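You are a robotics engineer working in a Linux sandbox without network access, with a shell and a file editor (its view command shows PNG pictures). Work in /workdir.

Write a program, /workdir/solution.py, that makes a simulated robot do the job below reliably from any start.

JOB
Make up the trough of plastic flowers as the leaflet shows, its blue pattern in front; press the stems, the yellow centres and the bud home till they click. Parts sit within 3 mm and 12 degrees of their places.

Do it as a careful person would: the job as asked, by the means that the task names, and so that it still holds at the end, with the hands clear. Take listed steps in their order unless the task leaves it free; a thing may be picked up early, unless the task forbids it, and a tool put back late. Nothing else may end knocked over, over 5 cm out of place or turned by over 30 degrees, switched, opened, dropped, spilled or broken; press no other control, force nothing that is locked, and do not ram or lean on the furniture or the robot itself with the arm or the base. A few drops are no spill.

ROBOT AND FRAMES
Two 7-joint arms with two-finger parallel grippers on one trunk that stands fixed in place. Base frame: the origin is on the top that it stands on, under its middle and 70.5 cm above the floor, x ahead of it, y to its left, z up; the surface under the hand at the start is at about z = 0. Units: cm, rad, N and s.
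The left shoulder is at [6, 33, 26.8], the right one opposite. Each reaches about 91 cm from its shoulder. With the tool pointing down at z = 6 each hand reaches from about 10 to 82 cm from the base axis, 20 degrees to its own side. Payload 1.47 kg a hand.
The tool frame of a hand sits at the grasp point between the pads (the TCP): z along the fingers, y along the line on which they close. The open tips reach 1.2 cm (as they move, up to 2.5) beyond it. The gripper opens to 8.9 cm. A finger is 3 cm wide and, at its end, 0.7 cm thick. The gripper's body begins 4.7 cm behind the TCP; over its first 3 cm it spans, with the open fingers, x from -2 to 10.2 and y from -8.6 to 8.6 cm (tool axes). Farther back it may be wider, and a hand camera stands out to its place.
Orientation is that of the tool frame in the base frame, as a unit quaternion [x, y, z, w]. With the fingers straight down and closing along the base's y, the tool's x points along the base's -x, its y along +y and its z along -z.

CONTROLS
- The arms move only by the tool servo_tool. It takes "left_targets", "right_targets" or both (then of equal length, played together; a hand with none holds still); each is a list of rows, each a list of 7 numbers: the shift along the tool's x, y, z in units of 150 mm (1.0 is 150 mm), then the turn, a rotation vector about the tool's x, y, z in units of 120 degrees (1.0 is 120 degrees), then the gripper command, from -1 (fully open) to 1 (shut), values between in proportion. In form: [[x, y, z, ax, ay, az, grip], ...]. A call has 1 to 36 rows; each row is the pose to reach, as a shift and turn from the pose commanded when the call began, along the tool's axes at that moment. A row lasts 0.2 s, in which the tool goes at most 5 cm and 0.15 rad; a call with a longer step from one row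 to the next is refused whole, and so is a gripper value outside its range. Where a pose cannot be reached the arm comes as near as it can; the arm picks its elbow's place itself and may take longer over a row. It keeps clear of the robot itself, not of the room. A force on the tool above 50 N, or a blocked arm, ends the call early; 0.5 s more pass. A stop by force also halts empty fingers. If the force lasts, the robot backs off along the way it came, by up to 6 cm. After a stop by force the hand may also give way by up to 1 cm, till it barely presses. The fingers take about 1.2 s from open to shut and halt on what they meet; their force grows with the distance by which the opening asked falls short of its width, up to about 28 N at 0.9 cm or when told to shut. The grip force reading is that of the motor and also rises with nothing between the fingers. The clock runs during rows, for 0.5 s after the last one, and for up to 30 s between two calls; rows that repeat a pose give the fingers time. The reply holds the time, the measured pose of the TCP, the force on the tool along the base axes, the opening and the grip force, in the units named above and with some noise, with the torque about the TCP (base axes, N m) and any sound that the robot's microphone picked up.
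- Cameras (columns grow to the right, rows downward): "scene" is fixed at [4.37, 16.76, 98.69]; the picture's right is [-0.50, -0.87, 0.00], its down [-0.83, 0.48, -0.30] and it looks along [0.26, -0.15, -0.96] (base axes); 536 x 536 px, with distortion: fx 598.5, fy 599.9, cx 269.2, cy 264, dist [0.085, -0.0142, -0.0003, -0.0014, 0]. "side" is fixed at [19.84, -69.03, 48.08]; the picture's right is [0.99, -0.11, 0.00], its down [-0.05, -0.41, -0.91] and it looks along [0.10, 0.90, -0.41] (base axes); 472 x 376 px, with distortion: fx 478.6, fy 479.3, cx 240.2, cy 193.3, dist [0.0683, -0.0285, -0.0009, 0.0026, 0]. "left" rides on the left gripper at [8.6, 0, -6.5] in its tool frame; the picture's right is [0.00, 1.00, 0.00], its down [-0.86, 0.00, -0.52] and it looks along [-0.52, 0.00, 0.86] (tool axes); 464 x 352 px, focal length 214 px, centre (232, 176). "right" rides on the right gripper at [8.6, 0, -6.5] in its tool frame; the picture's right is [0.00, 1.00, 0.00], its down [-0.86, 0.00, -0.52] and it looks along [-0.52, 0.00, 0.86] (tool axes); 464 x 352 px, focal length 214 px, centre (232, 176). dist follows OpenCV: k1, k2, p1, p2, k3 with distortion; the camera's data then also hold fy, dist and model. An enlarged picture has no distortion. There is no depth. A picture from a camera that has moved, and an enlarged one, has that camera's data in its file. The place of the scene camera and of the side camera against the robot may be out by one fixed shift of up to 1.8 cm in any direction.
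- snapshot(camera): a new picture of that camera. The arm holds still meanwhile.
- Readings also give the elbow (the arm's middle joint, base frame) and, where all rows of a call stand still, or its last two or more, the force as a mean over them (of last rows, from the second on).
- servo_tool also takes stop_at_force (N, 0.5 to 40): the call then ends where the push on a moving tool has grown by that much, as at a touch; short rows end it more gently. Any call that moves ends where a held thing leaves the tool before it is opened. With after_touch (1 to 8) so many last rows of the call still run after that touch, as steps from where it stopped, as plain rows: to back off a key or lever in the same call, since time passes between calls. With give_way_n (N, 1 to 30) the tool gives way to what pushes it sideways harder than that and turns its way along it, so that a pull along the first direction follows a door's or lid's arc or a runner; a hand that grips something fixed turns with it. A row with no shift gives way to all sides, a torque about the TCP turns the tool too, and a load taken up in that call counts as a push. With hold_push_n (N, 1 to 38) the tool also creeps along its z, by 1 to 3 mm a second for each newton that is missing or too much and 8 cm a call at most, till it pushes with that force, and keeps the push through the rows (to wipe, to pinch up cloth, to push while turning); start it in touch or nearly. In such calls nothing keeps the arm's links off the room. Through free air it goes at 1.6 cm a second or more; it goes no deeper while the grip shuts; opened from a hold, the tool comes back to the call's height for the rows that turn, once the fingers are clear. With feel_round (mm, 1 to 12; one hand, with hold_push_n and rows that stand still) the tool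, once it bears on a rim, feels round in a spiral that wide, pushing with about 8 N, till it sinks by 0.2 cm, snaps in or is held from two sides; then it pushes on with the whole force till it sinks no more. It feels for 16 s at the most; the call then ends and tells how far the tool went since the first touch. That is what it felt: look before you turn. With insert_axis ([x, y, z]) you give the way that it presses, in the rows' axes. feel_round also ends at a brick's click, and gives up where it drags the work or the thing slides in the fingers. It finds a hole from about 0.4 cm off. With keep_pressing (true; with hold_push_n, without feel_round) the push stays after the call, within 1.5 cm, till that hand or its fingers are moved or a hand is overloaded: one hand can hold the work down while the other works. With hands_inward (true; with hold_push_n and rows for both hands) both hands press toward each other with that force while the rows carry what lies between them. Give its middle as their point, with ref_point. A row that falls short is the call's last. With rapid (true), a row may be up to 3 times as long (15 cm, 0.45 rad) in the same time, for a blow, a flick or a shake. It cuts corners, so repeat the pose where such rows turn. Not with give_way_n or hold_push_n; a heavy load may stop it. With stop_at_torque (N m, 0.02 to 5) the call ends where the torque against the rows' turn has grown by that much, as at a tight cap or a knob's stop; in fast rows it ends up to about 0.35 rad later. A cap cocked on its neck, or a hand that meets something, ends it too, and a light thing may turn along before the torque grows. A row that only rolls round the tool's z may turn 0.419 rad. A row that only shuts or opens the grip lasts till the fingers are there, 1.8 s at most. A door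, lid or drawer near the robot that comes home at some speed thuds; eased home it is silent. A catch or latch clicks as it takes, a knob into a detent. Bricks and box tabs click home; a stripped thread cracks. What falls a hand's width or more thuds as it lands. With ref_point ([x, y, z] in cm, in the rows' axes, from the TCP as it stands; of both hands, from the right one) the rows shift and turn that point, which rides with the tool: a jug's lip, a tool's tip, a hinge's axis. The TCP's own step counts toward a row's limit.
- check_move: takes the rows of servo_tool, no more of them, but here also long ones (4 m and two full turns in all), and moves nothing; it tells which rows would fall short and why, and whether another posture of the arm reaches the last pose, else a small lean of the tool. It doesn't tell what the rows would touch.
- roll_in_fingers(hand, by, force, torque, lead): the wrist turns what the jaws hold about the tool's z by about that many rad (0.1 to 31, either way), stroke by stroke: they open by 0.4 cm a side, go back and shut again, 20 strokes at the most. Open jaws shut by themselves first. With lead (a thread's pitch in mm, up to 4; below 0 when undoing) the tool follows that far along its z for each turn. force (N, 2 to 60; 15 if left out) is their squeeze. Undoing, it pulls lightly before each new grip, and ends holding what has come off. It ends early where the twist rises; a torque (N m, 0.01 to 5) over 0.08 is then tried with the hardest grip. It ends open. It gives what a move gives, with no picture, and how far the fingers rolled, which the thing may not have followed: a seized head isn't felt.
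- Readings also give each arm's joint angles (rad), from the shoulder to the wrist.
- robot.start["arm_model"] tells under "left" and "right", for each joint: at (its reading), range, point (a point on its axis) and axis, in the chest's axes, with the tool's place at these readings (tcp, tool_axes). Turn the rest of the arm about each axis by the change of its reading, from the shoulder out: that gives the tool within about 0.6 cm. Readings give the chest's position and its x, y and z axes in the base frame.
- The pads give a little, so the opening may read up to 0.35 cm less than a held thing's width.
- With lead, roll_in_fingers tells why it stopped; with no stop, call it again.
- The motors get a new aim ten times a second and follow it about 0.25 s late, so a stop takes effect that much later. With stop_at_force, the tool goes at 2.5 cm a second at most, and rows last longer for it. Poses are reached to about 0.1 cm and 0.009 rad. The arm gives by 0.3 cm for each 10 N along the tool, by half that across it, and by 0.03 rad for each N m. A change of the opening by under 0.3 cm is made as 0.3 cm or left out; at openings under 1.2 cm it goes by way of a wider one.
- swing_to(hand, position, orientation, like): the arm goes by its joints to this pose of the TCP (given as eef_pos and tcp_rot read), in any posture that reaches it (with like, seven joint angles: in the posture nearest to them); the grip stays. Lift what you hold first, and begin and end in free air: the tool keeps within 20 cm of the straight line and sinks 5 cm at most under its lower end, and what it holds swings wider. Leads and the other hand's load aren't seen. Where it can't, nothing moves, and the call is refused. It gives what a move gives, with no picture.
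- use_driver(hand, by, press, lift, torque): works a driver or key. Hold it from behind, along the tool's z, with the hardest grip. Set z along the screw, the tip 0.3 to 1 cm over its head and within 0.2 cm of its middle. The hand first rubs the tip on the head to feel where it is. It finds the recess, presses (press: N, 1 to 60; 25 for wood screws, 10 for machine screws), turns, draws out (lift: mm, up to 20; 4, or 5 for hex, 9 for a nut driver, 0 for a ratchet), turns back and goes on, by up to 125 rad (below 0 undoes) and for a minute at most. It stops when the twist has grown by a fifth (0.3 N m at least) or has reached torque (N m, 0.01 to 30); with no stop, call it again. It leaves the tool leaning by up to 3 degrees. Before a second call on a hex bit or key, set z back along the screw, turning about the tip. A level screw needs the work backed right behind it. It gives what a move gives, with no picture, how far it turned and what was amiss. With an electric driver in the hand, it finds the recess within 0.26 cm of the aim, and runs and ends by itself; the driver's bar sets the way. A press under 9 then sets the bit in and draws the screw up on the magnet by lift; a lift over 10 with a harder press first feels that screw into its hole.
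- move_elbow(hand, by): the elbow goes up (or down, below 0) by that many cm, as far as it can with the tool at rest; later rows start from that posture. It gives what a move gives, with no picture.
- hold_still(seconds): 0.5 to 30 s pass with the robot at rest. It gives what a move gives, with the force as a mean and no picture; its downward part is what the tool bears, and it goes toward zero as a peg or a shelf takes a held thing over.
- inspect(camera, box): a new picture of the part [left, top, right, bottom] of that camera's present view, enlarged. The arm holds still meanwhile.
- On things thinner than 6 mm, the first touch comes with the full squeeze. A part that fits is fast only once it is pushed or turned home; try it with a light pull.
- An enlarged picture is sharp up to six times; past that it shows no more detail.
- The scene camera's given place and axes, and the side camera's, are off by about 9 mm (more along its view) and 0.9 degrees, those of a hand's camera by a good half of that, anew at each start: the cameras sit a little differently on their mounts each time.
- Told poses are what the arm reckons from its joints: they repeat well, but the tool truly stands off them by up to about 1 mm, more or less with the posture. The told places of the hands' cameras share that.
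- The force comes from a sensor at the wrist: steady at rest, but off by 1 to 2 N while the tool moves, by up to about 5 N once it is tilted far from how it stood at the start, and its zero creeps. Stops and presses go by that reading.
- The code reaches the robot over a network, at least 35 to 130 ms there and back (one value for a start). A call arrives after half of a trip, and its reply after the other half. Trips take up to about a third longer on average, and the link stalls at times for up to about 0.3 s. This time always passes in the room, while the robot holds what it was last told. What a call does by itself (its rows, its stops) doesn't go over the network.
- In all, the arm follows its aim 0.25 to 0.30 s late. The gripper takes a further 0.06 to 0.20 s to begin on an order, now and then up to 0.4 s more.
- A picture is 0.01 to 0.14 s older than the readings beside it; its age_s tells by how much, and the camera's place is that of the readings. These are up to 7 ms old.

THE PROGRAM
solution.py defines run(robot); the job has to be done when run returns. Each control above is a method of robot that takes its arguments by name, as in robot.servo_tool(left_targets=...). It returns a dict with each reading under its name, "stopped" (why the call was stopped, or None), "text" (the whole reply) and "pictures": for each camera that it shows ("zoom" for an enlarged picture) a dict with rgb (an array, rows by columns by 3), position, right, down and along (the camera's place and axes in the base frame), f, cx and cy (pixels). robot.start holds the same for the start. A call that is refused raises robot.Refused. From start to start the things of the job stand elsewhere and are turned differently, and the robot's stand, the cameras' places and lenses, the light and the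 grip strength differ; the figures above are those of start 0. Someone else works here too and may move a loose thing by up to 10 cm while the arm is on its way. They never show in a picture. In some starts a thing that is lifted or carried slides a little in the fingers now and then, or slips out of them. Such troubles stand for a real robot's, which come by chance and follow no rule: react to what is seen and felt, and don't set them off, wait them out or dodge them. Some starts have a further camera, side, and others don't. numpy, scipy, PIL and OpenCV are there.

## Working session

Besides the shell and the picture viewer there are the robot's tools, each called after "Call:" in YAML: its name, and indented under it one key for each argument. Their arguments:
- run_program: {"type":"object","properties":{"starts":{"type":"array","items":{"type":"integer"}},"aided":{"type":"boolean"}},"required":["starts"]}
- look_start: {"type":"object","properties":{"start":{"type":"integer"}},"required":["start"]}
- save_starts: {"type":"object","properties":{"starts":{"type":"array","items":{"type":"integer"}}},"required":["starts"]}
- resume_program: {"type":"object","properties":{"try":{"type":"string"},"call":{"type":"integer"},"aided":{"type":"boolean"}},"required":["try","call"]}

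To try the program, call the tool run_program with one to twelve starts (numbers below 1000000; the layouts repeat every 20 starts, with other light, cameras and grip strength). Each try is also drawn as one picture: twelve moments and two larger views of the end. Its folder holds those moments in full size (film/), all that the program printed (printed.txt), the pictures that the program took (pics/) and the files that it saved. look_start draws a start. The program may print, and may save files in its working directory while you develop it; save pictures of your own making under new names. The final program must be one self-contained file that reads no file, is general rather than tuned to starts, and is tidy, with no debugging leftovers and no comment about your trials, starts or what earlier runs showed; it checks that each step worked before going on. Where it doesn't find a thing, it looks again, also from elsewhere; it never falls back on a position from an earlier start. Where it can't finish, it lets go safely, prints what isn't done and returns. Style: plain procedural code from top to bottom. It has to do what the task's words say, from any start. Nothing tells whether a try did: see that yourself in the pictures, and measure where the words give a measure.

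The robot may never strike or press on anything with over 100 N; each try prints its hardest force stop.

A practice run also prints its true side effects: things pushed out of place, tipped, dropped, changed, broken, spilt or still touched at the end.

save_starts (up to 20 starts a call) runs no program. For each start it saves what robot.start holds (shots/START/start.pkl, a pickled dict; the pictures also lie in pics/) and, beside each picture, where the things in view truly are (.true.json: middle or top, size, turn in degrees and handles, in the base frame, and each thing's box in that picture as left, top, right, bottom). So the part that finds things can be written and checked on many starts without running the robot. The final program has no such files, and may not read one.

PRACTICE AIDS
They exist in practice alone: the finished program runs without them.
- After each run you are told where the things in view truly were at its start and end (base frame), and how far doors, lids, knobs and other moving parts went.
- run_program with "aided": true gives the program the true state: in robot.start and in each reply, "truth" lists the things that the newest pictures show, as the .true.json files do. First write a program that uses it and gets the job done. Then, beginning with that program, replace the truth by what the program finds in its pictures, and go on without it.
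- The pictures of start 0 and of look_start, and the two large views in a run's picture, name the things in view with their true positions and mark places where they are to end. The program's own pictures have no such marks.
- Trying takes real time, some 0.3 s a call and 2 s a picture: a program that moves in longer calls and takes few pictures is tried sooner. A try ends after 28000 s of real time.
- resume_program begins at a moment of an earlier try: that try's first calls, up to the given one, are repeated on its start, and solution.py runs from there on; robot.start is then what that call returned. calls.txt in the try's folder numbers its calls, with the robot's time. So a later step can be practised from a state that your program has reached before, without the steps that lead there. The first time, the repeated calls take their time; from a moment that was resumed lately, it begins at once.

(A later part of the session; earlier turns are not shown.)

```bash
cd /workdir; cat src/20_mesh.py src/25_shapes.py
```

```text
# ---------------------------------------------------------------- shapes

def grid_faces(rows, columns, closed):
    index = np.arange(rows * columns).reshape(rows, columns)
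    if closed:
        index = np.c_[index, index[:, 0]]
    a, b, c, d = (part.ravel() for part in (index[:-1, :-1], index[:-1, 1:], index[1:, 1:], index[1:, :-1]))
    return np.r_[np.c_[a, b, c], np.c_[a, c, d]]


def lathe(profile, sides=20):
    """A round piece from (radius, height) pairs."""
    angles = np.arange(sides) * 2 * np.pi / sides
    points = [(r * np.cos(a), r * np.sin(a), z) for r, z in profile for a in angles]
    return [(np.array(points), grid_faces(len(profile), sides, True))]


def slab(profile, corner, pose=np.eye(4)):
    """A box-like piece with cut corners from (half length, half width, height) rings."""
    points = []
    for x, y, z in profile:
        cut = min(corner, x / 2, y / 2)
        half = [(x, y - cut, z), (x - cut, y, z), (cut - x, y, z), (-x, y - cut, z)]
        points += half + [(-u, -v, w) for u, v, w in half]
    return [(carry(pose, points), grid_faces(len(profile), 8, True))]


def brick(x, y, low, high, corner=0.02, pose=np.eye(4)):
    return slab([(0.01, 0.01, low), (x, y, low), (x, y, high), (0.01, 0.01, high)], corner, pose)


def hub(radius, height):
    return lathe([(0.01, 0), (radius, 0), (radius, height), (0.01, height)])


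def petals(count, ribs):
    """A ring of petals. A rib is radius, height, half width, and how far its ends lie in and up."""
    points = [(r - inward * a * a, half * a, z + rise * a * a)
              for r, z, half, inward, rise in ribs for a in np.linspace(-1, 1, 5)]
    return [(carry(turned('z', 360 * k / count), points), grid_faces(len(ribs), 5, False)) for k in range(count)]


def thinned(points, step):
    return points[np.unique(np.round(points / step) @ [1e8, 1e4, 1], return_index=True)[1]]


def surface(pieces, step):
    """Points all over the pieces, about a step apart."""
    cloud = []
    for points, faces in pieces:
        for a, b, c in points[faces]:
            n, m, o = (int(np.linalg.norm(side) / step) + 2 for side in (a - b, b - c, c - a))
            a, b, c = (a, b, c) if n <= min(m, o) else (b, c, a) if m <= o else (c, a, b)
            cloud.append(np.linspace(np.linspace(a, b, min(n, m, o)), c, max(n, m, o)).reshape(-1, 3))
    return thinned(np.vstack(cloud), step)


def shape(pieces, unseen=(), step=0.22, **facts):
    """Join pieces to one mesh. Unseen pieces have another colour: they only take up room."""
    starts = np.cumsum([0] + [len(points) for points, _ in pieces])
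    points = np.vstack([points for points, _ in pieces])
    faces = np.vstack([faces + start for (_, faces), start in zip(pieces, starts)])
    sides = {}
    for k, face in enumerate(faces):
        for a, b in zip(face, np.roll(face, 1)):
            sides.setdefault((min(a, b), max(a, b)), []).append(k)
    cloud = surface([*pieces, *unseen], step)
    middle = np.array([0, 0, (cloud[:, 2].min() + cloud[:, 2].max()) / 2])
    return dict(pieces=pieces, points=points, faces=faces, edges=np.array(list(sides)), cloud=cloud, middle=middle,
                beside=np.array([(pair[0], pair[-1]) for pair in sides.values()]), height=cloud[:, 2].max(),
                radius=np.linalg.norm(cloud - middle, axis=1).max(), **facts)


FOOT = [(0.01, 0), (0.38, 0), (0.49, 0.15), (0.49, 3.7)]
COLLAR = 4.06
PIN = 3.65
SOIL = 6.2
ROUND = 15
RODS = ('short', 'medium', 'long', 'bud')
HOLES = np.array([[-7.5, 0, SOIL], [0, 0, SOIL], [7.5, 0, SOIL], [4.0, 2.4, SOIL]])


def stem(length):
    shaft = [(0.7, 3.85), (0.7, COLLAR), (0.42, COLLAR), (0.42, length - PIN)]
    pin = [(0.26, length - PIN), (0.26, length - 0.12), (0.19, length), (0.01, length)]
    return shape(lathe(FOOT + shaft + pin, 14), period=ROUND)


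def pads(gap):
    """The ends of the fingers in the tool frame."""
    pieces = []
    for side in (0, 180):
        pose = turned('z', side) @ frame([0.06 * (1 - side / 90), gap / 2, tip_reach(gap) - 2.03]) @ turned('x', -90)
        pieces += brick(1.5, 1.95, 0, 0.2, 0.28, pose) + brick(1.5, 2.06, 0.2, 0.7, 0.18, pose) + brick(0.72, 1.3, 0.7, 1.39, 0.35, pose)
    return shape(pieces)


SHAPES = dict(
    board=shape(brick(14.5, 27, 0, 0.8, pose=frame([3, 0, 0])), step=2),
    rack=shape(brick(2, 9.5, 0, 3)),
    trough=shape(slab([(10.4, 3.75, 0), (10.75, 4.1, 6.8), (10.4, 3.75, 6.8), (10.4, 3.75, SOIL), (0.01, 0.01, SOIL)], 0.6), period=360),
    short=stem(11.8), medium=stem(14.8), long=stem(17.8),
    bud=shape(lathe(FOOT + [(0.36, 3.7), (0.36, 14.8), (0.75, 15.33), (0.8, 15.93), (0.01, 15.93)], 14),
              lathe([(0.8, 15.93), (0.98, 16.64), (0.81, 17.62), (0.19, 18.54), (0.01, 18.54)]), period=ROUND),
    leaf=shape(hub(0.79, 1.37) + petals(2, [
        [0.66, 0.52, 0.21, 0.02, -0.11], [1.21, 0.92, 0.94, -0.11, 0.12], [1.73, 1.18, 1.15, -0.03, 0.18],
        [2.35, 1.45, 1.09, 0.05, 0.2], [3.01, 1.62, 0.72, 0.09, 0.12], [3.61, 1.53, 0.12, 0.02, 0.03]]), period=180),
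    calyx=shape(hub(0.8, 1.16) + petals(5, [
        [0.56, 0.66, 0.11, 0.04, 0.05], [0.92, 0.78, 0.41, -0.07, 0.09], [1.19, 0.88, 0.47, -0.04, 0.05],
        [1.5, 0.99, 0.42, -0.05, 0], [1.79, 1.02, 0.3, 0.08, 0.01]]), period=72),
    large=shape(hub(0.61, 0.6) + petals(6, [
        [0.55, 0.22, 0.3, 0.08, 0], [1.61, 0.48, 0.84, 0.15, -0.04], [2.49, 0.73, 1.22, 0.39, -0.11],
        [2.67, 1.01, 1.39, 0.38, -0.06], [2.82, 1.63, 1.18, 0.2, -0.09], [2.94, 2.06, 0.84, 0.12, 0.03],
        [3.0, 2.27, 0.43, 0.06, 0.01]]), period=60),
    small=shape(hub(0.61, 0.6) + petals(5, [
        [0.55, 0.2, 0.33, 0.11, 0], [1.29, 0.35, 0.78, 0.24, -0.03], [1.72, 0.45, 1.05, 0.35, -0.04],
        [1.85, 0.83, 1.14, 0.35, -0.09], [1.98, 1.43, 0.92, 0.26, 0.1], [2.04, 1.78, 0.65, 0.11, -0.07],
        [2.06, 1.86, 0.28, 0.05, 0.01]]), period=72),
    centre=shape(lathe([(0.01, 0), (0.805, 0), (0.805, 1.57), (0.4, 1.99), (0.01, 1.99)]), period=ROUND))
```

```bash
cd /workdir; cat src/30_move.py
```

```text
# ---------------------------------------------------------------- clearance

BOARD_TOP = 0.8
# A zone is the pose of its middle and its half sizes. Those of the furniture are given from
# the bench frame, which lies on the table under the trough's place on the board.
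FURNITURE = [
    (frame([2.45, 46.75, 0]) @ turned('z', -9.4), (11, 16.8, 41.5)),   # trolley
    (frame([26.75, 52.5, 0]) @ turned('z', 4), (8.8, 20.3, 110)),      # shelves
    (frame([6, -45, 0]), (17, 15.5, 7.5)),                             # mallet and box
    (frame([38.5, -53.5, 0]), (21.5, 16.5, 30)),                       # cans and bottle
    (frame([30.1, 2, 11.1]) @ turned('y', 27), (5, 21.2, 15.5))]       # leaflet
BOARD = (frame([3, 0, 0]), (14.5, 27, BOARD_TOP))
TABLE = (frame([45, 15, -5]), (55, 105, 5))
POST = (frame([0.25, 0, 0]), (8.25, 6, 110))
FREE_AIR = 1.2


def on_bench(zones):
    return [(NOW['bench'] @ pose, half) for pose, half in zones]


def points_of(things):
    return np.vstack([carry(thing['pose'], SHAPES[thing['kind']]['cloud']) for thing in things] + [[0, 0, -99]])


def all_but(*things):
    """The things that stand about, less these and less what a hand holds."""
    left_out = [*things, *(ARMS[hand]['load'] for hand in HANDS)]
    return [thing for thing in THINGS if not any(thing is other for other in left_out)]


def surroundings(hand, things, parked=False):
    """All that this hand's arm has to keep off: zones, points of things, the robot."""
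    other = HANDS[hand == 'left']
    joints = ARMS[other]['park'] if parked else joints_now(other)
    balls = hand_balls(WIDEST)[::4]
    robot = [np.c_[arm_points(other, joints)[0], ARM_BALLS[:, 3]],
             np.c_[carry(tool_at(other, joints), balls[:, :3]), balls[:, 3] + 1.5]]
    for x, y, z in (ARMS[h]['shoulder'] for h in HANDS):
        robot.append(chain([(x, y, -2), (x, y, 0)], 6.6) + chain([(x, y, 4), (x, y, z - 6)], 5.0))
    points = points_of(things)
    return dict(zones=[(inv(pose), half) for pose, half in on_bench(FURNITURE + [BOARD] + NOW['unknown']) + [TABLE, POST]],
                things=cKDTree(points), sketch=cKDTree(thinned(points, 0.8)), robot=np.vstack(robot), others=len(robot[0]) + len(robot[1]))


def room_at(points, radii, around, robot, enough=4.0):
    """Least gap between each set of balls and the surroundings, as far as it matters."""
    flat = points.reshape(-1, 3)
    reach = enough + radii.max()
    gap = around['sketch' if radii.min() > 4 else 'things'].query(flat, distance_upper_bound=reach)[0]
    robot = robot[np.linalg.norm(robot[:, :3] - np.clip(robot[:, :3], flat.min(0), flat.max(0)), axis=1) < reach + robot[:, 3]]
    gap = np.minimum(gap, (cdist(flat, robot[:, :3]) - robot[:, 3]).min(1, initial=99))
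    for inward, half in around['zones']:
        beyond = np.maximum(abs(carry(inward, flat)) - half, 0)
        gap = np.minimum(gap, np.sqrt(np.einsum('ij,ij->i', beyond, beyond)))
    return np.minimum((gap.reshape(points.shape[:2]) - radii).min(1), enough)


def hand_room(poses, balls, around, enough=4.0):
    poses = np.asarray(poses)
    points = np.einsum('nij,kj->nki', poses[:, :3, :3], balls[:, :3]) + poses[:, None, :3, 3]
    return room_at(points, balls[:, 3], around, around['robot'], enough)


def arm_room(hand, joints, around):
    """Least gap of the arm to its surroundings and to itself, for each row of joint angles."""
    points, far = arm_points(hand, joints), ARM_LINK >= 4
    room = np.minimum(room_at(points[:, far], ARM_BALLS[far, 3], around, around['robot']),
                      room_at(points[:, ~far], ARM_BALLS[~far, 3], around, around['robot'][:around['others']]))
    origins, axes = links(hand, joints)
    ends = origins[:, 6, None] + np.einsum('nij,kj->nki', axes[:, 6], [[0, 0, -2], [0, 0, -9], [8.9, 0, -7]])
    ends, radii = np.concatenate([ends, points[:, far]], 1), np.r_[3, 4.5, 2, ARM_BALLS[far, 3]]
    own = np.linalg.norm(ends[:, :, None] - points[:, None, ARM_LINK == 1], axis=3) - radii[:, None] - 7.0
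    return np.minimum(room, own.min((1, 2)))


def load_balls(thing, grasp):
    """Balls round a thing that is held; grasp is its pose in the tool frame."""
    cloud = thinned(SHAPES[thing['kind']]['cloud'], 0.7 + 0.8 * (thing['kind'] == 'trough'))
    return np.c_[carry(grasp, cloud), np.full(len(cloud), 0.1)]


def carried_balls(hand):
    arm = ARMS[hand]
    balls = hand_balls(NOW['read'][hand + '_finger_gap'])
    return balls if arm['load'] is None else np.vstack([balls, load_balls(arm['load'], arm['load']['grasp'])])


def best_postures(hand, poses, around, first=None):
    """Postures for the first pose, best first, from which the arm can follow all the poses; and their costs."""
    first = joints = postures(hand, poses[0], 120) if first is None else first
    room, strain = np.full(len(first), 9.), np.zeros(len(first))
    for k, pose in enumerate(poses):
        following = postures(hand, pose, 480) if k else first
        if not len(following) or not (room > 0.5).any():
            return first[:0], strain[:0]
        steps = cdist(joints, following)
        joints = following[steps.argmin(1)]
        room = np.where(steps.min(1) < 0.9, np.minimum(room, arm_room(hand, joints, around)), -1)
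        spare = np.minimum(joints - ARMS[hand]['range'][:, 0], ARMS[hand]['range'][:, 1] - joints)
        strain = np.maximum(strain, 6 * np.maximum(0.45 - spare, 0).sum(1) + 2 * steps.min(1))
    cost = (1.5 * np.maximum(4 - room, 0) + strain + abs(first[:, 2]) + 0.6 * abs(first[:, 4])
            + 0.15 * abs(first - joints_now(hand)).sum(1))
    ranks = [k for k in np.argsort(cost) if room[k] > 0.5]
    return first[ranks], cost[ranks]


def find_way(hand, goal, around):
    """Postures that lead to the goal along straight, clear lines of the joints."""
    start, balls = joints_now(hand), carried_balls(hand)

    def room(joints):
        origins, axes = links(hand, joints)
        poses = np.concatenate([axes[:, 6], origins[:, 6, :, None]], 2)
        return np.minimum(arm_room(hand, joints, around), hand_room(poses, balls, around)), origins[:, 6]

    ends = np.minimum(room(np.array([start, goal]))[0] - 0.25, FREE_AIR)

    def clear(a, b):
        count = int(np.ceil(abs((b - a) * [6, 6, 4, 4, 3, 3, 1.5]).max() * 5)) + 2
        for share in (np.linspace(0, 1, 7), np.linspace(0, 1, count)):
            joints = a + (b - a) * share[:, None]
            need = np.minimum(2.0, np.minimum(ends[0] + 6 * abs(joints - start).max(1), ends[1] + 6 * abs(joints - goal).max(1)))
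            gap, path = room(joints)
            stray = np.linalg.norm(path - (path[0] + (path[-1] - path[0]) * share[:, None]), axis=1).max()
            if (gap < need).any() or stray > 15 or path[:, 2].min() < path[[0, -1], 2].min() - 3.5:
                return False
        return True

    if clear(start, goal):
        return [goal]
    chance = np.random.default_rng(0)
    stops = [start + (goal - start) * chance.choice([0, 0.25, 0.5, 0.75, 1], (240, 1))
             + chance.normal(0, 1, (240, 7)) * chance.uniform(0.1, 0.6, (240, 1))]
    for end in (start, goal):
        for by in ([0, 0, 7], [0, 0, 15], [0, 0, 25], [0, -8, 10], [-6, 0, 12], [0, -15, 20]):
            near = postures(hand, shifted(tool_at(hand, end), by))
            stops.append(near[np.argsort(abs(near - end).sum(1))[:1]])
    stops = np.vstack(stops)
    limits = ARMS[hand]['range']
    stops = stops[((stops > limits[:, 0] + 0.12) & (stops < limits[:, 1] - 0.12)).all(1) & (stops[:, 3] < 2.7)]
    stops = stops[room(stops)[0] > 2.5]
    stops = stops[np.argsort(np.linalg.norm(stops - start, axis=1) + np.linalg.norm(stops - goal, axis=1))]
    outs, ins = [], []
    for stop in stops:
        leaves, arrives = clear(start, stop), clear(stop, goal)
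        if leaves and arrives:
            return [stop, goal]
        outs += [stop] * leaves
        ins += [stop] * arrives
    pairs = sorted(((a, b) for a in outs for b in ins), key=lambda pair: np.linalg.norm(pair[0] - pair[1]))
    for a, b in pairs[:150]:
        if clear(a, b):
            return [a, b, goal]
    return []


# ---------------------------------------------------------------- moves

def order(control, **arguments):
    """Call one of the robot's controls and keep its readings."""
    try:
        reply = getattr(NOW['robot'], control)(**arguments)
    except NOW['robot'].Refused as refusal:
        raise Trouble(f'{control} was refused: {refusal}') from None
    if 'left_eef_pos' in reply:
        NOW['read'] = reply
    NOW['clicks'] += any(line.startswith('heard') and ('snap' in line or 'click' in line) for line in reply.get('text', '').splitlines())
    NOW['settled'] = control in ('hold_still', 'snapshot', 'inspect')
    return reply


def tool(hand):
    read = NOW['read']
    return frame(read[hand + '_eef_pos'], Rotation.from_quat(read[hand + '_tcp_rot']).as_matrix())


def joints_now(hand):
    return np.array(NOW['read'][hand + '_joint angles'], float)


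def force(hand):
    return np.array(NOW['read'][hand + '_contact_force'], float)


def opening(hand):
    return NOW['read'][hand + '_finger_gap']


def servo(hand, step, pace=3.0, rest=0, **options):
    """Move by a step given in the tool frame, at most pace cm a row, then rest some rows."""
    shift, turn = step[:3, 3], Rotation.from_matrix(step[:3, :3]).as_rotvec()
    count = int(np.clip(np.ceil(max(np.linalg.norm(shift) / pace, np.linalg.norm(turn) / 0.1)), 1, 36 - rest))
    grip = float(np.clip(1 - 2 * ARMS[hand]['gap'] / WIDEST, -1, 1))
    rows = [[*(shift * k / count / 15), *(turn * k / count / np.radians(120)), grip]
            for k in [*range(1, count + 1), *[count] * rest]]
    return order('servo_tool', **{hand + '_targets': np.array(rows).tolist()}, **options)


def slide(hand, by, **options):
    """Shift the tool by a vector given in the base frame."""
    return servo(hand, frame(tool(hand)[:3, :3].T @ by), **options)


def glide(hand, pose, **options):
    """Go straight to a pose nearby."""
    return servo(hand, inv(tool(hand)) @ pose, **options)


def set_gap(hand, gap):
    ARMS[hand]['gap'] = float(np.clip(gap, 0, WIDEST))
    return servo(hand, np.eye(4))


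def swing(hand, goals):
    """Go through free air to the first of these postures that there is a way to."""
    for goal in goals[:48:8]:
        way = find_way(hand, goal, surroundings(hand, all_but()))
        for joints in way:
            pose = tool_at(hand, joints)
            try:
                reply = order('swing_to', hand=hand, position=pose[:3, 3].tolist(), like=joints.tolist(),
                              orientation=Rotation.from_matrix(pose[:3, :3]).as_quat().tolist())
            except Trouble:
                break
            if reply['stopped'] or apart(tool(hand), pose)[0] > 1:
                raise Trouble(f'the {hand} arm was stopped on its way')
            if joints is way[-1]:
                return
    raise Trouble(f'there is no free way for the {hand} arm')


def is_parked(hand):
    return abs(joints_now(hand) - ARMS[hand]['park']).max() < 0.3


def park(hand):
    if not is_parked(hand):
        swing(hand, [ARMS[hand]['park']])


def go_to(hand, poses, gap=None):
    """Swing to the first pose, in a posture from which the arm can glide through the others."""
    park(HANDS[hand == 'left'])
    if gap is not None:
        if hand_room([tool(hand)], hand_balls(gap), surroundings(hand, all_but()))[0] < 1:
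            slide(hand, 4 * UP, stop_at_force=8)
        set_gap(hand, gap)
    swing(hand, best_postures(hand, poses, surroundings(hand, all_but()))[0])


def can_glide(hand, poses, around, room=0.8):
    """Whether the hand, with what it holds, can go straight through these poses from where it is."""
    poses = [tool(hand), *poses]
    path = []
    for a, b in zip(poses, poses[1:]):
        turn, count = Rotation.from_matrix((inv(a) @ b)[:3, :3]).as_rotvec(), int(np.dot(apart(a, b), [1, 0.2])) + 1
        path += [shifted(a @ frame(axes=Rotation.from_rotvec(turn * k / count).as_matrix()), (b - a)[:3, 3] * k / count)
                 for k in range(1, count + 1)]
    return (hand_room(path, carried_balls(hand), around, 1.5).min() >= room
            and len(best_postures(hand, poses, around, joints_now(hand)[None])[0]) > 0)
```

```bash
cd /workdir; cat src/40_see.py
```

```text
# ---------------------------------------------------------------- seeing

LENS = frame([8.63, 0, -6.52]) @ turned('y', -31.15) @ turned('z', 90)
# Each colour is a stretch of (log red/green, log green/blue), from pale to deep.
HUES = [('green', (-0.17, 0.20), (-0.80, 1.00)), ('green', (-0.30, 0.27), (-1.00, 0.78)),
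        ('red', (0.55, 0.04), (1.50, -0.03)), ('pink', (0.27, -0.15), (1.30, -0.70)),
        ('orange', (0.33, 0.62), (0.85, 1.20)), ('yellow', (0.09, 0.72), (0.13, 1.60)),
        ('wood', (0.09, 0.20), (0.15, 0.42)), ('grey', (0.02, 0.00), (-0.08, 0.03)),
        ('room', (-0.20, 0.05), (-0.70, 0.22)), ('room', (-0.25, -0.08), (-1.40, -0.30))]
COLOURS = ('green', 'red', 'pink', 'orange', 'yellow')
WOOD = np.array([0.13, 0.28])


def chroma(rgb):
    logs = np.log(rgb + 10.)
    return logs[..., :2] - logs[..., 1:]


def colour_cast(rgb):
    """How far the board's colour in this picture lies from its usual one."""
    values = chroma(rgb[::3, ::3].astype(np.float32))[rgb[::3, ::3].max(2) > 50]
    middle = WOOD
    for _ in range(10):
        near = values[np.linalg.norm(values - middle, axis=1) < 0.13]
        if len(near) < 300:
            return np.zeros(2)
        middle = near.mean(0)
    return middle - WOOD


def likeness(view, colour):
    """For each pixel, from 0 to 1, how surely it has this colour."""
    if colour not in view['maps']:
        smooth = view['smooth']
        light = smooth.mean(2)
        usual = np.percentile(light[::4, ::4], 70)
        if colour == 'dark':
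            lead = (0.58 * usual - light) / (0.05 * usual + 1)
        else:
            glare = np.clip((smooth[..., :2].min(2, keepdims=True) - 220) / 26, 0, 1)
            values = (chroma(smooth) - view['cast'].astype(np.float32)) * (1 + glare * np.float32([0, 1.8]))
            own, other = np.full((2, *light.shape), 9, np.float32)
            for name, pale, deep in HUES:
                x, y = values[..., 0] - pale[0], values[..., 1] - pale[1]
                dx, dy = deep[0] - pale[0], deep[1] - pale[1]
                share = np.clip((x * dx + y * dy) / (dx * dx + dy * dy), 0, 1)
                nearest = own if name == colour else other
                np.minimum(nearest, np.hypot(x - share * dx, y - share * dy), out=nearest)
            lead = np.minimum((other - own) / 0.035, (smooth.max(2) - 14) / 3)
            if colour == 'yellow':
                lead = np.where(glare[..., 0] > 0, np.maximum(lead, 0), lead)
        view['maps'][colour] = (0.5 + 0.5 * np.tanh(lead / 2)).astype(np.float32)
    return view['maps'][colour]


def as_view(picture, hand=None):
    told = frame(picture['position'], np.array([picture['right'], picture['down'], picture['along']]).T)
    if hand:
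        axes = Rotation.from_matrix([tool(hand)[:3, :3], (told @ inv(LENS))[:3, :3]]).mean().as_matrix()
        told = frame(tool(hand)[:3, 3], axes) @ LENS
    return dict(hand=hand, told=told, f=picture['f'], centre=np.array([picture['cx'], picture['cy']]) - 0.5,
                size=np.array(picture['rgb'].shape[1::-1]), maps={}, dist=picture.get('dist', (0, 0)),
                smooth=cv2.GaussianBlur(picture['rgb'].astype(np.float32), (0, 0), 0.9),
                cast=ARMS[hand]['cast'] if hand else colour_cast(picture['rgb']),
                gap=opening(hand) if hand else None)


def view_from(hand, pose):
    """The whole view that the hand's camera would have with the tool at this pose."""
    return dict(ARMS[hand]['view'], told=pose @ LENS, gap=opening(hand))


def look(hand, points=None, margin=1.0):
    """A new view from the hand's camera, enlarged to these points and a margin round them."""
    if not NOW['settled']:
        order('hold_still', seconds=0.5)
    if points is None:
        return as_view(order('snapshot', camera=hand)['pictures'][hand], hand)
    whole = view_from(hand, tool(hand))
    spots, depth = pixels(whole, points)
    spare = (margin * whole['f'] / depth)[:, None]
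    low, high = np.clip((spots - spare).min(0), 0, whole['size']), np.clip((spots + spare).max(0), 0, whole['size'])
    half = whole['size'] * np.clip(((high - low) / whole['size']).max(), 1 / 6, 0.99) / 2
    middle = np.clip((low + high) / 2, half, whole['size'] - half)
    box = np.round(np.r_[middle - half, middle + half]).astype(int).tolist()
    return as_view(order('inspect', camera=hand, box=box)['pictures']['zoom'], hand)


def eye(view):
    """The camera's true pose, from the told one and its measured seat on the hand."""
    return view['told'] @ ARMS[view['hand']]['mount'] if view['hand'] else view['told']


def tool_in(view):
    return view['told'] @ inv(LENS)


def in_tool(view):
    """The same view with the tool frame as its world, for what rides with the hand."""
    return dict(view, told=LENS)


def pixels(view, points):
    """Where points fall in a view, and their depth."""
    seen = carry(inv(eye(view)), points)
    depth = np.maximum(seen[..., 2], 0.5)
    flat = seen[..., :2] / depth[..., None]
    square = np.minimum((flat ** 2).sum(-1, keepdims=True), 2)
    return flat * (1 + view['dist'][0] * square + view['dist'][1] * square ** 2) * view['f'] + view['centre'], depth


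def within(view, spots, border=0):
    return ((spots > border) & (spots < view['size'] - 1 - border)).all(-1)


def sample(image, spots):
    return cv2.remap(image, np.clip(spots, -9, 9999).astype(np.float32), None, cv2.INTER_LINEAR)


def silhouette(view, form, pose, scale=1.0):
    spots = (pixels(view, carry(pose, form['points']))[0] + 0.5) * scale - 0.5
    mask = np.zeros((view['size'][::-1] * scale).astype(int), np.uint8)
    for corners in np.round(np.clip(spots, -2e4, 2e4) * 8).astype(np.int32)[form['faces']]:
        cv2.fillConvexPoly(mask, corners, 1, shift=3)
    return mask


def outline(view, form, pose, count=200):
    """Points of a shape that lie on its outline in a view, and the outward directions there."""
    spots = pixels(view, carry(pose, form['points']))[0]
    a, b, c = spots[form['faces']].transpose(1, 0, 2)
    facing = (b - a)[:, 0] * (c - a)[:, 1] > (b - a)[:, 1] * (c - a)[:, 0]
    one, two = form['beside'].T
    edges = form['edges'][(facing[one] != facing[two]) | (one == two)]
    lines = spots[edges[:, 1]] - spots[edges[:, 0]]
    ends = np.r_[0, np.cumsum(np.minimum(np.linalg.norm(lines, axis=1), 3000))]
    marks = np.arange(0.5, ends[-1], 2.5)
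    k = np.searchsorted(ends, marks) - 1
    share = ((marks - ends[k]) / (ends[k + 1] - ends[k]))[:, None]
    points = form['points'][edges[k, 0]] * (1 - share) + form['points'][edges[k, 1]] * share
    spots, across = pixels(view, carry(pose, points))[0], unit(lines[k] @ [[0, 1], [-1, 0]])
    keep = np.flatnonzero(within(view, spots, 7))
    mask = silhouette(view, form, pose)
    left, right = (mask[tuple(np.round(spots[keep] + s * across[keep]).astype(int).T[::-1])].astype(int) for s in (-2, 2))
    across[keep] *= (left - right)[:, None]
    keep = keep[left != right]
    keep = keep[np.linspace(0, len(keep) - 1, min(count, len(keep))).astype(int)]
    return points[keep], across[keep], edges[k[keep]], share[keep]


def finger_zones(gap):
    tip, y = tip_reach(gap), gap / 2
    zones = [(frame([0, 0, -12]), (3, 5.3, 7.7))]
    for side in (1, -1):
        zones += [(frame([0, side * (y + 0.35), tip - 2.05]), (1.56, 0.41, 2.11)),
                  (frame([0, side * (y + 1.0), tip - 2.4]), (0.81, 0.36, 1.76)),
                  (frame([0, side * (y + 2.2), tip - 7]), (2.15, 2.1, 3.15))]
    return zones


def in_sight(view, points, others=(), zones=(), fingers=True):
    """Which points the camera sees past its own fingers, the points of other things and zones."""
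    spots, depth = pixels(view, points)
    free = within(view, spots, 1)
    if 'blind' in view:
        free[free] = view['blind'][tuple(spots[free].round().astype(int).T[::-1])] == 0
    if fingers and view['hand']:
        zones = [*zones, *((tool_in(view) @ pose, half) for pose, half in finger_zones(view['gap']))]
    for pose, half in zones:
        origin = carry(inv(pose), eye(view)[:3, 3])
        rays = carry(inv(pose), points) - origin + 1e-9
        a, b = (-np.array(half) - origin) / rays, (half - origin) / rays
        enter, leave = np.minimum(a, b).max(-1), np.maximum(a, b).min(-1)
        free &= ~((enter < leave) & (enter < 1) & (leave > 0))
    if len(others) and free.any():
        cell = 0.15 * view['f'] / np.median(depth[free])
        near, theirs = pixels(view, others)
        shown = within(view, near, -cell)
        nearest = np.full((view['size'] / cell).astype(int) + 4, 999, np.float32)
        np.minimum.at(nearest, tuple((near[shown] / cell + 1).astype(int).T), theirs[shown])
        nearest = cv2.erode(nearest, np.ones((3, 3)))
        free[free] = nearest[tuple((spots[free] / cell + 1).astype(int).T)] > depth[free] - 0.2
    return free


def blind_to(view, things):
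    """The same view without the places where these things are, be they in front or behind."""
    blind = np.zeros(view['size'][::-1], np.uint8)
    for thing in things:
        form = SHAPES[thing['kind']]
        spot, depth = pixels(view, carry(thing['pose'], form['middle']))
        if depth > 3 and within(view, spot, -2 * form['radius'] * view['f'] / depth):
            width = 2 * int(0.22 * view['f'] / depth + 1.5) + 1
            blind |= cv2.dilate(silhouette(view, form, thing['pose']), np.ones((width, width)))
    return dict(view, blind=blind)


def find_edges(view, colour, spots, across, reach):
    """How far out from each spot the colour ends, in pixels, and whether it plainly does."""
    steps = np.arange(-reach - 5, reach + 6)
    line = spots[:, None] + steps[:, None] * across[:, None]
    aside = across[:, None] @ [[0, 1], [-1, 0]]
    shade = sum(sample(view['smooth'], line + s * aside) for s in (-1, 0, 1)) / 3
    slope = np.linalg.norm(np.gradient(np.sqrt(shade + 20), axis=1), axis=2)
    alike = ndimage.uniform_filter1d(sample(likeness(view, colour), line), 3, axis=1)
    drop = alike[:, 1:-9] - alike[:, 9:-1]
    if colour == 'green':
        vivid = ndimage.uniform_filter1d(np.linalg.norm(chroma(shade), axis=2), 3, axis=1)
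        drop = np.maximum(drop, alike[:, 1:-9] * (vivid[:, 1:-9] - vivid[:, 9:-1]))
    peak = (slope[:, 5:-5] >= slope[:, 4:-6]) & (slope[:, 5:-5] >= slope[:, 6:-4])
    score = peak * np.sqrt(slope[:, 5:-5]) * (drop > 0.3) * drop * within(view, line[:, 5:-5], 5) / (1 + (steps[5:-5] / reach) ** 2)
    rows, best = np.arange(len(spots)), score.argmax(1)
    before, at, after = (slope[rows, best + 5 + s] for s in (-1, 0, 1))
    return best - reach + np.clip((after - before) / (2 * (2 * at - before - after) + 1e-6), -0.5, 0.5), score.max(1) > 0


def nudged(pose, change):
    return pose @ frame(change[:3], Rotation.from_rotvec(change[3:]).as_matrix())


def fit(form, colour, pose, views, others=(), doubt=(1, 1, 1, 20, 20, 20), reaches=(0.7, 0.5, 0.3, 0.2, 0.12, 0.08),
        fingers=True, pivot=None):
    """Move a shape till its outline lies on the edges of its colour in all the views.

    doubt is how far off the given pose may be along and about the axes of the pivot, a frame
    on the shape. Returns the pose and the share of the visible outline that was found.
    """
    pivot = frame(form['middle']) if pivot is None else pivot
    start, change, drift = pose @ pivot, np.zeros(6), np.zeros((len(views), 2))
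    prior = 1 / np.r_[doubt[:3], np.radians(doubt[3:]), [0.025] * drift.size] ** 2
    found = 0.
    for reach in reaches:
        placed = nudged(start, change)
        rows, gaps, weights, good, total = [], [], [], 0, 0
        for k, view in enumerate(views):
            points, across = outline(view, form, placed @ inv(pivot))[:2]
            points = carry(inv(pivot), points)
            free = in_sight(view, carry(placed, points), others, fingers=fingers)
            points, across = points[free], across[free]
            if len(points) < 8:
                continue
            spots, depth = pixels(view, carry(placed, points))
            size = depth / view['f']
            gap, plain = find_edges(view, colour, spots + drift[k] / size[:, None], across, int(np.clip(reach / size.mean(), 2, 70)))
            row = np.zeros((len(points), len(prior)))
            for j, step in enumerate(np.eye(6) * 1e-4):
                row[:, j] = ((pixels(view, carry(nudged(start, change + step), points))[0] - spots) * across).sum(1) * size / 1e-4
            row[:, 6 + 2 * k:8 + 2 * k] = across
            rows.append(row[plain])
            gaps.append((gap * size)[plain])
            weights.append(np.full(plain.sum(), 40 / max(len(points), 60) / (0.012 + 0.2 * size.mean()) ** 2))
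            good += (plain & (abs(gap) * size < 0.04 + size)).sum()
            total += len(points)
        if not total or sum(map(len, gaps)) < 8:
            return pose, 0.
        rows, gaps, weights = np.vstack(rows), np.concatenate(gaps), np.concatenate(weights)
        step, state = np.zeros(len(prior)), np.r_[change, drift.ravel()]
        for width in reach * np.array([0.6, 0.4, 0.25, 0.2]):
            trust = weights / (1 + ((gaps - rows @ step) / width) ** 2) ** 2
            step = np.linalg.solve(rows.T * trust @ rows + np.diag(prior), rows.T * trust @ gaps - prior * state)
        change, drift, found = change + step[:6], drift + step[6:].reshape(-1, 2), good / total
    return nudged(start, change) @ inv(pivot), found
```

```bash
cd /workdir; cat src/50_survey.py src/55_find.py
```

```text
# ---------------------------------------------------------------- finding the bench and the trough

def level_grid(middle, half, step, height):
    x, y = np.meshgrid(*(m + step * np.arange(-round(h / step), round(h / step) + 1) for m, h in zip(middle, half)), indexing='ij')
    return np.stack([x, y, np.full(x.shape, float(height))], -1)


def votes(view, colour, grid, others=(), zones=()):
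    """For each point of a grid: 1 where the view shows the colour, -1 where not, 0 where hidden."""
    return (2 * sample(likeness(view, colour), pixels(view, grid)[0]) - 1) * in_sight(view, grid, others, zones)


def best_match(grid, layers, reach, yaws):
    """The level pose at which patterns, functions of x and y, best match their maps of votes."""
    step = grid[1, 0, 0] - grid[0, 0, 0]
    patch = level_grid((0, 0), (reach, reach), step, 0)
    best = (-np.inf, None)
    for yaw in yaws:
        x, y, _ = np.moveaxis(carry(turned('z', -yaw), patch), -1, 0)
        score = sum(cv2.filter2D(found.astype(np.float32), -1, pattern(x, y).astype(np.float32), borderType=cv2.BORDER_CONSTANT)
                    for found, pattern in layers) * step ** 2
        if score.max() > best[0]:
            best = score.max(), frame(grid.reshape(-1, 3)[score.argmax()]) @ turned('z', yaw)
    return best


def find_bench(views):
    """The bench frame, from the wooden board's outline."""
    grid = level_grid((38, 10), (40, 65), 0.7, BOARD_TOP)
    wood = sum(votes(view, 'wood', grid) + 0.5 * sum(votes(view, colour, grid) + in_sight(view, grid) for colour in COLOURS)
               for view in views)

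    def board(x, y):
        out = np.maximum(abs(x - 3) - 14.5, abs(y) - 27)
        return np.where(out < 0, np.where(out > -3, 1, 0.3), np.where(out < 3, -1, 0))

    score, pose = best_match(grid, [(np.clip(wood, -1, 1), board)], 37, range(-20, 21, 2))
    if score < 350:
        raise Trouble('the board was not found')
    return shifted(pose, -BOARD_TOP * UP)


def find_trough(views, others=()):
    """The trough's pose to about half a centimetre, from its rim and the rings round its holes."""
    grid = level_grid(NOW['bench'][:2, 3], (28, 36), 0.25, BOARD_TOP + SOIL)
    zones = on_bench(FURNITURE)
    wood = sum(votes(view, 'wood', grid + 0.3 * UP, others, zones) for view in views) / len(views)
    dark = sum(votes(view, 'dark', grid, others, zones) for view in views) / len(views)

    def rim(x, y):
        out = np.maximum(abs(x) - 10.58, abs(y) - 3.92)
        return np.where(abs(out) < 0.22, -1.0, 0) + np.where((out < -0.5) & (out > -1.4), 0.5, 0)

    def rings(x, y):
        near = np.min([np.hypot(x - a, y - b) for a, b, _ in HOLES], axis=0)
        return np.where(near < 0.7, 2.0, 0) - np.where((near > 1) & (near < 1.4), 1.0, 0)

    score, pose = best_match(grid, [(wood, rim), (dark, rings)], 12, range(0, 360, 3))
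    return shifted(pose, -SOIL * UP), score


def ring_spots(view, trough):
    """For each empty hole that the view shows, its number and its place in the picture."""
    radius = np.linalg.norm(level_grid((0, 0), (1.1, 1.1), 0.02, 0), axis=2)
    pattern = np.interp(radius, [0.48, 0.56, 0.6, 0.66, 0.76, 0.84], [0.3, 0.75, 0.75, 0.45, 0.45, 1]).astype(np.float32)
    found = []
    for k, hole in enumerate(carry(trough, HOLES)):
        grid = level_grid(hole[:2], (2.6, 2.6), 0.02, hole[2])
        light = sample(view['smooth'].mean(2), pixels(view, grid)[0])
        light = np.clip(light, 0.3 * np.median(light), 1.15 * np.median(light))
        score = cv2.matchTemplate(light, pattern, cv2.TM_CCOEFF_NORMED)
        middle = grid[55:-55, 55:-55].reshape(-1, 3)[score.argmax()]
        if score.max() > 0.85 and in_sight(view, level_grid(middle[:2], (1, 1), 1, hole[2])).all():
            found.append((k, pixels(view, middle)[0]))
    return found


def measure_mount(hand, ring_views, finger_views):
    """Find how the camera truly sits on the hand; returns the trough's pose as this hand sees it.

    The rings, seen from places that differ by shifts alone, tell how the camera is turned;
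    its own finger pads tell how it is shifted.
    """
    arm = ARMS[hand]
    guess = find_trough(ring_views)[0]
    seen = [(view, k, spot) for view in ring_views for k, spot in ring_spots(view, guess)]
    if len(seen) < 8:
        raise Trouble('the holes of the trough were not found')
    shift = np.zeros(3)

    def misses(x):
        arm['mount'] = nudged(frame(shift), np.r_[0, 0, 0, x[:3]])
        trough = nudged(guess, x[3:])
        return np.r_[np.ravel([(pixels(view, carry(trough, HOLES[k]))[0] - spot) / view['f'] * 3000 for view, k, spot in seen]),
                     x[:3] / 0.01, x[6:8] / 0.003]

    least_squares(misses, np.zeros(9), loss='cauchy')
    brightest = dict(in_tool(finger_views[0]), smooth=np.max([view['smooth'] for view in finger_views], axis=0), maps={})
    form = pads(brightest['gap'])
    pose, share = max((fit(form, 'dark', frame(depth * LENS[:3, 2]), [brightest], doubt=(2, 2, 2, 0.01, 0.01, 0.01),
                           reaches=(reach, reach, 0.5, 0.4, 0.3, 0.2, 0.1, 0.06), fingers=False)
                       for depth in np.linspace(-2.1, 2.1, 7) for reach in (0.6, 1.3)), key=lambda result: result[1])
    if share < 0.5:
        raise Trouble(f'the {hand} camera does not make out its fingers')
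    shift = -pose[:3, 3] @ LENS[:3, :3]
    solved = least_squares(misses, np.zeros(9), loss='cauchy').x
    misses(solved)
    return nudged(guess, solved[3:])


def lookout(hand, x, y, height=38.):
    """The tool pose from which the camera looks down on this place of the bench."""
    axes = downward(205 if hand == 'left' else 170, 18)
    return shifted(axes, carry(NOW['bench'], [x, y, height]) - carry(axes, LENS[:3, 3]))


def half_of_bench(hand, x):
    """Corners of the patch that a hand's camera searches from the lookouts at this x."""
    y = 15 if hand == 'left' else -15
    return carry(NOW['bench'], [[x + a, y + b, 0] for a in (-13, 15) for b in (-18, 18)])


def go_to_lookouts(hand):
    """Bring the hand to the first of four lookouts over its half of the bench, and list them."""
    side = 1 if hand == 'left' else -1
    for aside in (0, 6, 12, 18):
        places = [(x, side * (y + aside)) for x, y in ((-9, 2), (-9, 15), (7, 15), (7, 2))]
        goals = best_postures(hand, [lookout(hand, x, y) for x, y in places], surroundings(hand, all_but()))[0]
        if len(goals):
            swing(hand, goals)
            return places
    raise Trouble(f'the {hand} hand cannot get over the bench')


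def get_ready():
    """Find the bench, lift the hands clear, and measure each camera's seat while looking round."""
    start = NOW['read']
    read_arms(start)
    for hand in HANDS:
        ARMS[hand]['cast'] = colour_cast(start['pictures'][hand]['rgb'])
        ARMS[hand]['view'] = as_view(start['pictures'][hand], hand)
    NOW['bench'] = find_bench([as_view(start['pictures']['scene'])] + [ARMS[hand]['view'] for hand in HANDS])
    NOW['unknown'] = [(frame([3, 0, 0]), (18, 27, 10)), (frame([13.5, 0, 0]), (5, 14, 22))]
    for hand, place in zip(HANDS, ([22, 52, 55], [28, -38, 42])):
        slide(hand, (50 - tool(hand)[2, 3]) * UP, pace=2)
        ARMS[hand]['park'] = best_postures(hand, [shifted(downward(150), place)], surroundings(hand, []))[0][0]
    views, wholes = [], []
    for hand, other in (('right', 'left'), ('left', 'right')):
        park(other)
        places = go_to_lookouts(hand)
        order('hold_still', seconds=0.5)
        picture = order('snapshot', camera=hand)['pictures'][hand]
        ARMS[hand]['cast'] = colour_cast(picture['rgb'])
        wholes.append(as_view(picture, hand))
        NOW['bench'] = find_bench(wholes)
        trough = find_trough(wholes)[0]
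        set_gap(hand, 5)
        ring_views, finger_views = [], []
        for x, y in places:
            glide(hand, lookout(hand, x, y))
            views.append(look(hand, half_of_bench(hand, x), 0))
            ring_views.append(look(hand, carry(trough, HOLES), 4))
            finger_views.append(look(hand, carry(tool(hand), [[1.5, 3.5, 2.4], [1.5, -3.5, 2.4], [-1.5, 0, 2.4]]), 0.8))
        trough = measure_mount(hand, ring_views, finger_views)
    board = fit(SHAPES['board'], 'wood', NOW['bench'], views + wholes, doubt=(2, 2, 0.01, 0.01, 0.01, 3), reaches=(2, 1.5, 1, 0.6, 0.4))[0]
    NOW.update(bench=board, unknown=[])
    THINGS.append(dict(kind='trough', colour='grey', pose=frame([*trough[:2, 3], BOARD_TOP]) @ turned('z', heading(trough))))
    find_rods(views + wholes)
    find_parts(views)


# ---------------------------------------------------------------- finding the parts

PARTS = ([(kind, 'green') for kind in RODS + ('leaf', 'calyx') * 3] + [('centre', 'yellow')] * 3
         + [(kind, colour) for kind in ('large', 'small') for colour in ('red', 'pink', 'orange')])
TOPS = dict(rack=(2, 9.5, 3), trough=(10.75, 4.1, SOIL))


def ground(points, inset=0.25):
    """Height of the table, the board, the rack or the soil under each point."""
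    tops = on_bench([BOARD]) + [(thing['pose'], TOPS[thing['kind']]) for thing in all_but() if thing['kind'] in TOPS]
    height = np.zeros(points.shape[:-1])
    for pose, (x, y, z) in tops:
        height = np.maximum(height, (abs(carry(inv(pose), points)[..., :2]) < [x - inset, y - inset]).all(-1) * (pose[2, 3] + z))
    return height


def resting(kind, pose):
    cloud = carry(pose, SHAPES[kind]['cloud'])
    return shifted(pose, (ground(cloud) - cloud[:, 2]).max() * UP)


def middle_of(thing):
    return carry(thing['pose'], SHAPES[thing['kind']]['middle'])


def attitudes(kind, upright):
    """Ways in which a part may lie, as rotations."""
    period = SHAPES[kind]['period']
    slopes = [90] if kind in RODS else [0] if upright else [0, 18, 36, 54, 72, 90, 108, 126, 144, 162, 180]
    step = 4 if kind in RODS else 20
    angles = [(turn, slope, spin - turn * (period != ROUND)) for slope in slopes
              for turn in np.linspace(0, 360, max(1, round(360 / step * np.sin(np.radians(slope)))), endpoint=False)
              for spin in np.linspace(0, period, round(period / 15), endpoint=False)]
    return Rotation.from_euler('ZYZ', angles, degrees=True).as_matrix()


def likely_poses(kind, colour, place, views, others, axes, count):
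    """Of these attitudes, resting near the place, the few whose silhouettes best cover the colour."""
    form, cell = SHAPES[kind], 0.2
    reach = 0.7 * form['radius'] + 0.3
    shifts = level_grid((0, 0), (reach, reach), max(cell, reach / 14), 0).reshape(-1, 3)
    clouds = np.einsum('hij,nj->hni', axes, form['cloud'] - form['middle']) + [*place[:2], 0]
    heights = (ground(clouds[:, ::3], 0.6) - clouds[:, ::3, 2]).max(1)
    clouds[..., 2] += heights[:, None]
    middle = np.r_[place[:2], np.median(heights)]
    inner, outer = int((form['radius'] + 0.8) / cell), int(1.45 * reach / cell) + 1
    score = np.zeros((len(axes), len(shifts)), np.float32)
    for view in views:
        lens = eye(view)[:3, 3]
        sight, span = unit(middle - lens), np.linalg.norm(middle - lens)
        across = unit(np.cross(sight, eye(view)[:3, 0]))
        plane = np.array([across, np.cross(sight, across)])
        grid = middle + level_grid((0, 0), [(inner + outer) * cell] * 2, cell, 0)[..., :2] @ plane
        windows = np.lib.stride_tricks.sliding_window_view(votes(view, colour, grid, others), [2 * inner + 1] * 2)
        windows = windows[tuple(np.round(shifts @ plane.T / cell).astype(int).T + outer)].reshape(len(shifts), -1)
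        cells = (clouds - lens) @ plane.T * (span / cell / ((clouds - lens) @ sight))[..., None]
        cells = np.clip(np.round(cells).astype(int) + inner, 1, 2 * inner - 1)
        masks = np.zeros((len(axes), 2 * inner + 1, 2 * inner + 1), np.uint8)
        masks[np.arange(len(axes))[:, None], cells[..., 0], cells[..., 1]] = 1
        masks = cv2.morphologyEx(masks.reshape(-1, 2 * inner + 1), cv2.MORPH_CLOSE, np.ones((2, 2)), anchor=(0, 0))
        score += masks.reshape(len(axes), -1).astype(np.float32) @ windows.T.astype(np.float32)
    chosen = []
    for k in np.argsort(-score.max(1)):
        if all(axes[k, :, 2] @ axes[j, :, 2] < 0.87 for j in chosen):
            chosen.append(k)
        if len(chosen) == count:
            break
    return [frame(np.r_[place[:2], heights[k]] + shifts[score[k].argmax()], axes[k]) @ frame(-form['middle']) for k in chosen]


def settled(kind, colour, pose, views, others):
    """Fit a loose part, and keep it to what it rests on; returns its pose and how well it fits."""
    form = SHAPES[kind]
    pose, share = fit(form, colour, pose, views, others, doubt=(0.5, 0.5, 0.5, 15, 15, 15), reaches=(0.5, 0.4, 0.3, 0.2, 0.12))
    middle = carry(pose, form['middle'])
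    if form['period'] == ROUND:
        pose = frame(middle) @ turned('z', np.degrees(np.arctan2(pose[1, 2], pose[0, 2]))) @ turned('y', tilt(pose)) @ frame(-form['middle'])
    flat = frame(middle) @ turned('z', heading(pose)) @ frame(-form['middle'])
    if tilt(pose) < 9 and abs(resting(kind, flat)[2, 3] - flat[2, 3]) < 0.4:
        level, found = fit(form, colour, resting(kind, flat), views, others, doubt=(0.5, 0.5, 0.02, 0.5, 0.5, 15), reaches=(0.3, 0.2, 0.12))
        if found > share - 0.08:
            return level, found + 0.04
    hover = pose[2, 3] - resting(kind, pose)[2, 3]
    return shifted(pose, -hover * UP * (abs(hover) < 0.25)), share - 0.25 * np.clip(abs(hover) - 0.25, 0, 1)


def without(views, colour, *ignored):
    """The views made blind to known things of this colour, and the points of all that may hide a part."""
    things = all_but(*ignored) + [ARMS[hand]['load'] for hand in HANDS if ARMS[hand]['load'] is not None]
    things = [thing for thing in things if not any(thing is other for other in ignored)]
    return [blind_to(view, [thing for thing in things if thing['colour'] == colour]) for view in views], points_of(things)


def identify(kinds, colour, place, views, others):
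    """Which of these kinds lies near the place, how, and how well that fits."""
    near = level_grid(place[:2], (2, 2), 0.5, place[2])
    seen = [in_sight(view, near, others).mean() * (view['f'] / pixels(view, place)[1]) ** 0.3 for view in views]
    views = [views[k] for k in np.argsort(seen)[::-1][:4] if seen[k] > 0.5 * max(seen)]
    others = others[np.linalg.norm(others[:, :2] - place[:2], axis=1) < 6 + others[:, 2]]
    best = (None, None, 0.)
    for upright in (True, False):
        for kind in kinds:
            if upright and kind in RODS + ('centre',):
                continue
            for guess in likely_poses(kind, colour, place, views[:3], others, attitudes(kind, upright), 5):
                best = max(best, (kind, *settled(kind, colour, guess, views, others)), key=lambda result: result[2])
        if best[2] > 0.85 and tilt(best[1]) < 2:
            break
    return best


def missing():
    wanted = list(PARTS)
    for thing in THINGS:
        if (thing['kind'], thing['colour']) in wanted:
            wanted.remove((thing['kind'], thing['colour']))
    return wanted


def find_parts(views):
    """Search the views for the parts whose places are not known, and add them to the things."""
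    grid = level_grid(NOW['bench'][:2, 3], (26, 38), 0.25, 0)
    grid[..., 2] = ground(grid) + 0.9
    free = np.min([np.linalg.norm(grid[..., :2] - ARMS[hand]['shoulder'][:2], axis=2) for hand in HANDS], axis=0) > 7
    for colour in COLOURS:
        if not any(own == colour for _, own in missing()):
            continue
        blind, others = without(views, colour)
        ballots = np.array([votes(view, colour, grid, others, on_bench(FURNITURE)) for view in blind])
        vivid = [np.linalg.norm(chroma(sample(view['smooth'], pixels(view, grid)[0])), axis=2) for view in blind]
        share = (np.maximum(ballots, 0) * np.clip(1.5 * np.array(vivid), 0, 1)).sum(0) / (abs(ballots).sum(0) + 0.5)
        share = ndimage.gaussian_filter(share * free, 2)
        for _ in range(24):
            kinds = sorted({kind for kind, own in missing() if own == colour})
            if not kinds or share.max() < 0.2:
                break
            place = peak = grid.reshape(-1, 3)[share.argmax()]
            for _ in range(4):
                weights = share ** 2 * (np.linalg.norm(grid[..., :2] - place[:2], axis=2) < 2.5)
                place = np.tensordot(weights, grid, 2) / weights.sum()
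            kind, pose, found = identify(kinds, colour, place, blind, others)
            spent = np.array([place, peak])
            if found > 0.55:
                THINGS.append(dict(kind=kind, colour=colour, pose=pose, share=found))
                spent = np.vstack([spent, points_of(THINGS[-1:])[:-1]])
                blind, others = without(views, colour)
            share[cKDTree(spent[:, :2]).query(grid[..., :2], distance_upper_bound=1.3)[0] < 1.3] = 0


def find_rods(views):
    """Find the stems and the bud where they stand, tell them by their heights, and place their rack."""
    grid = level_grid(carry(NOW['bench'], [3, 0, 0])[:2], (16, 28), 0.2, 0)
    score = ndimage.gaussian_filter(sum(votes(view, 'green', grid + z * UP) for view in views for z in range(5, 13)), 1)
    places, heights, fits = [], np.arange(8, 20, 0.25), []
    for _ in RODS:
        place = grid.reshape(-1, 3)[score.argmax()]
        if score.max() < 12:
            raise Trouble('the stems were not all found in their rack')
        score[np.linalg.norm(grid - place, axis=2) < 3] = 0
        places.append(place + BOARD_TOP * UP)
        green, white = (sum(votes(view, colour, places[-1] + heights[None, :, None] * UP)[0] for view in views) for colour in ('green', 'grey'))
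        fits.append([green[heights < SHAPES[kind]['height']].sum() for kind in RODS[:3]]
                    + [green[heights < 14.8].sum() + white[(heights > 16) & (heights < 18.3)].sum()])
    for slot, k in zip(*linear_sum_assignment(fits, maximize=True)):
        pose, share = fit(SHAPES[RODS[k]], 'green', frame(places[slot]), views, doubt=(0.3, 0.3, 0.03, 0.5, 0.5, 0.01), reaches=(0.4, 0.3, 0.2))
        THINGS.append(dict(kind=RODS[k], colour='green', pose=pose, share=share))
    along = np.linalg.svd(places - np.mean(places, axis=0))[2][0]
    THINGS.append(dict(kind='rack', colour='wood', pose=frame(np.mean(places, axis=0)) @ turned('z', np.degrees(np.arctan2(-along[0], along[1])))))
```

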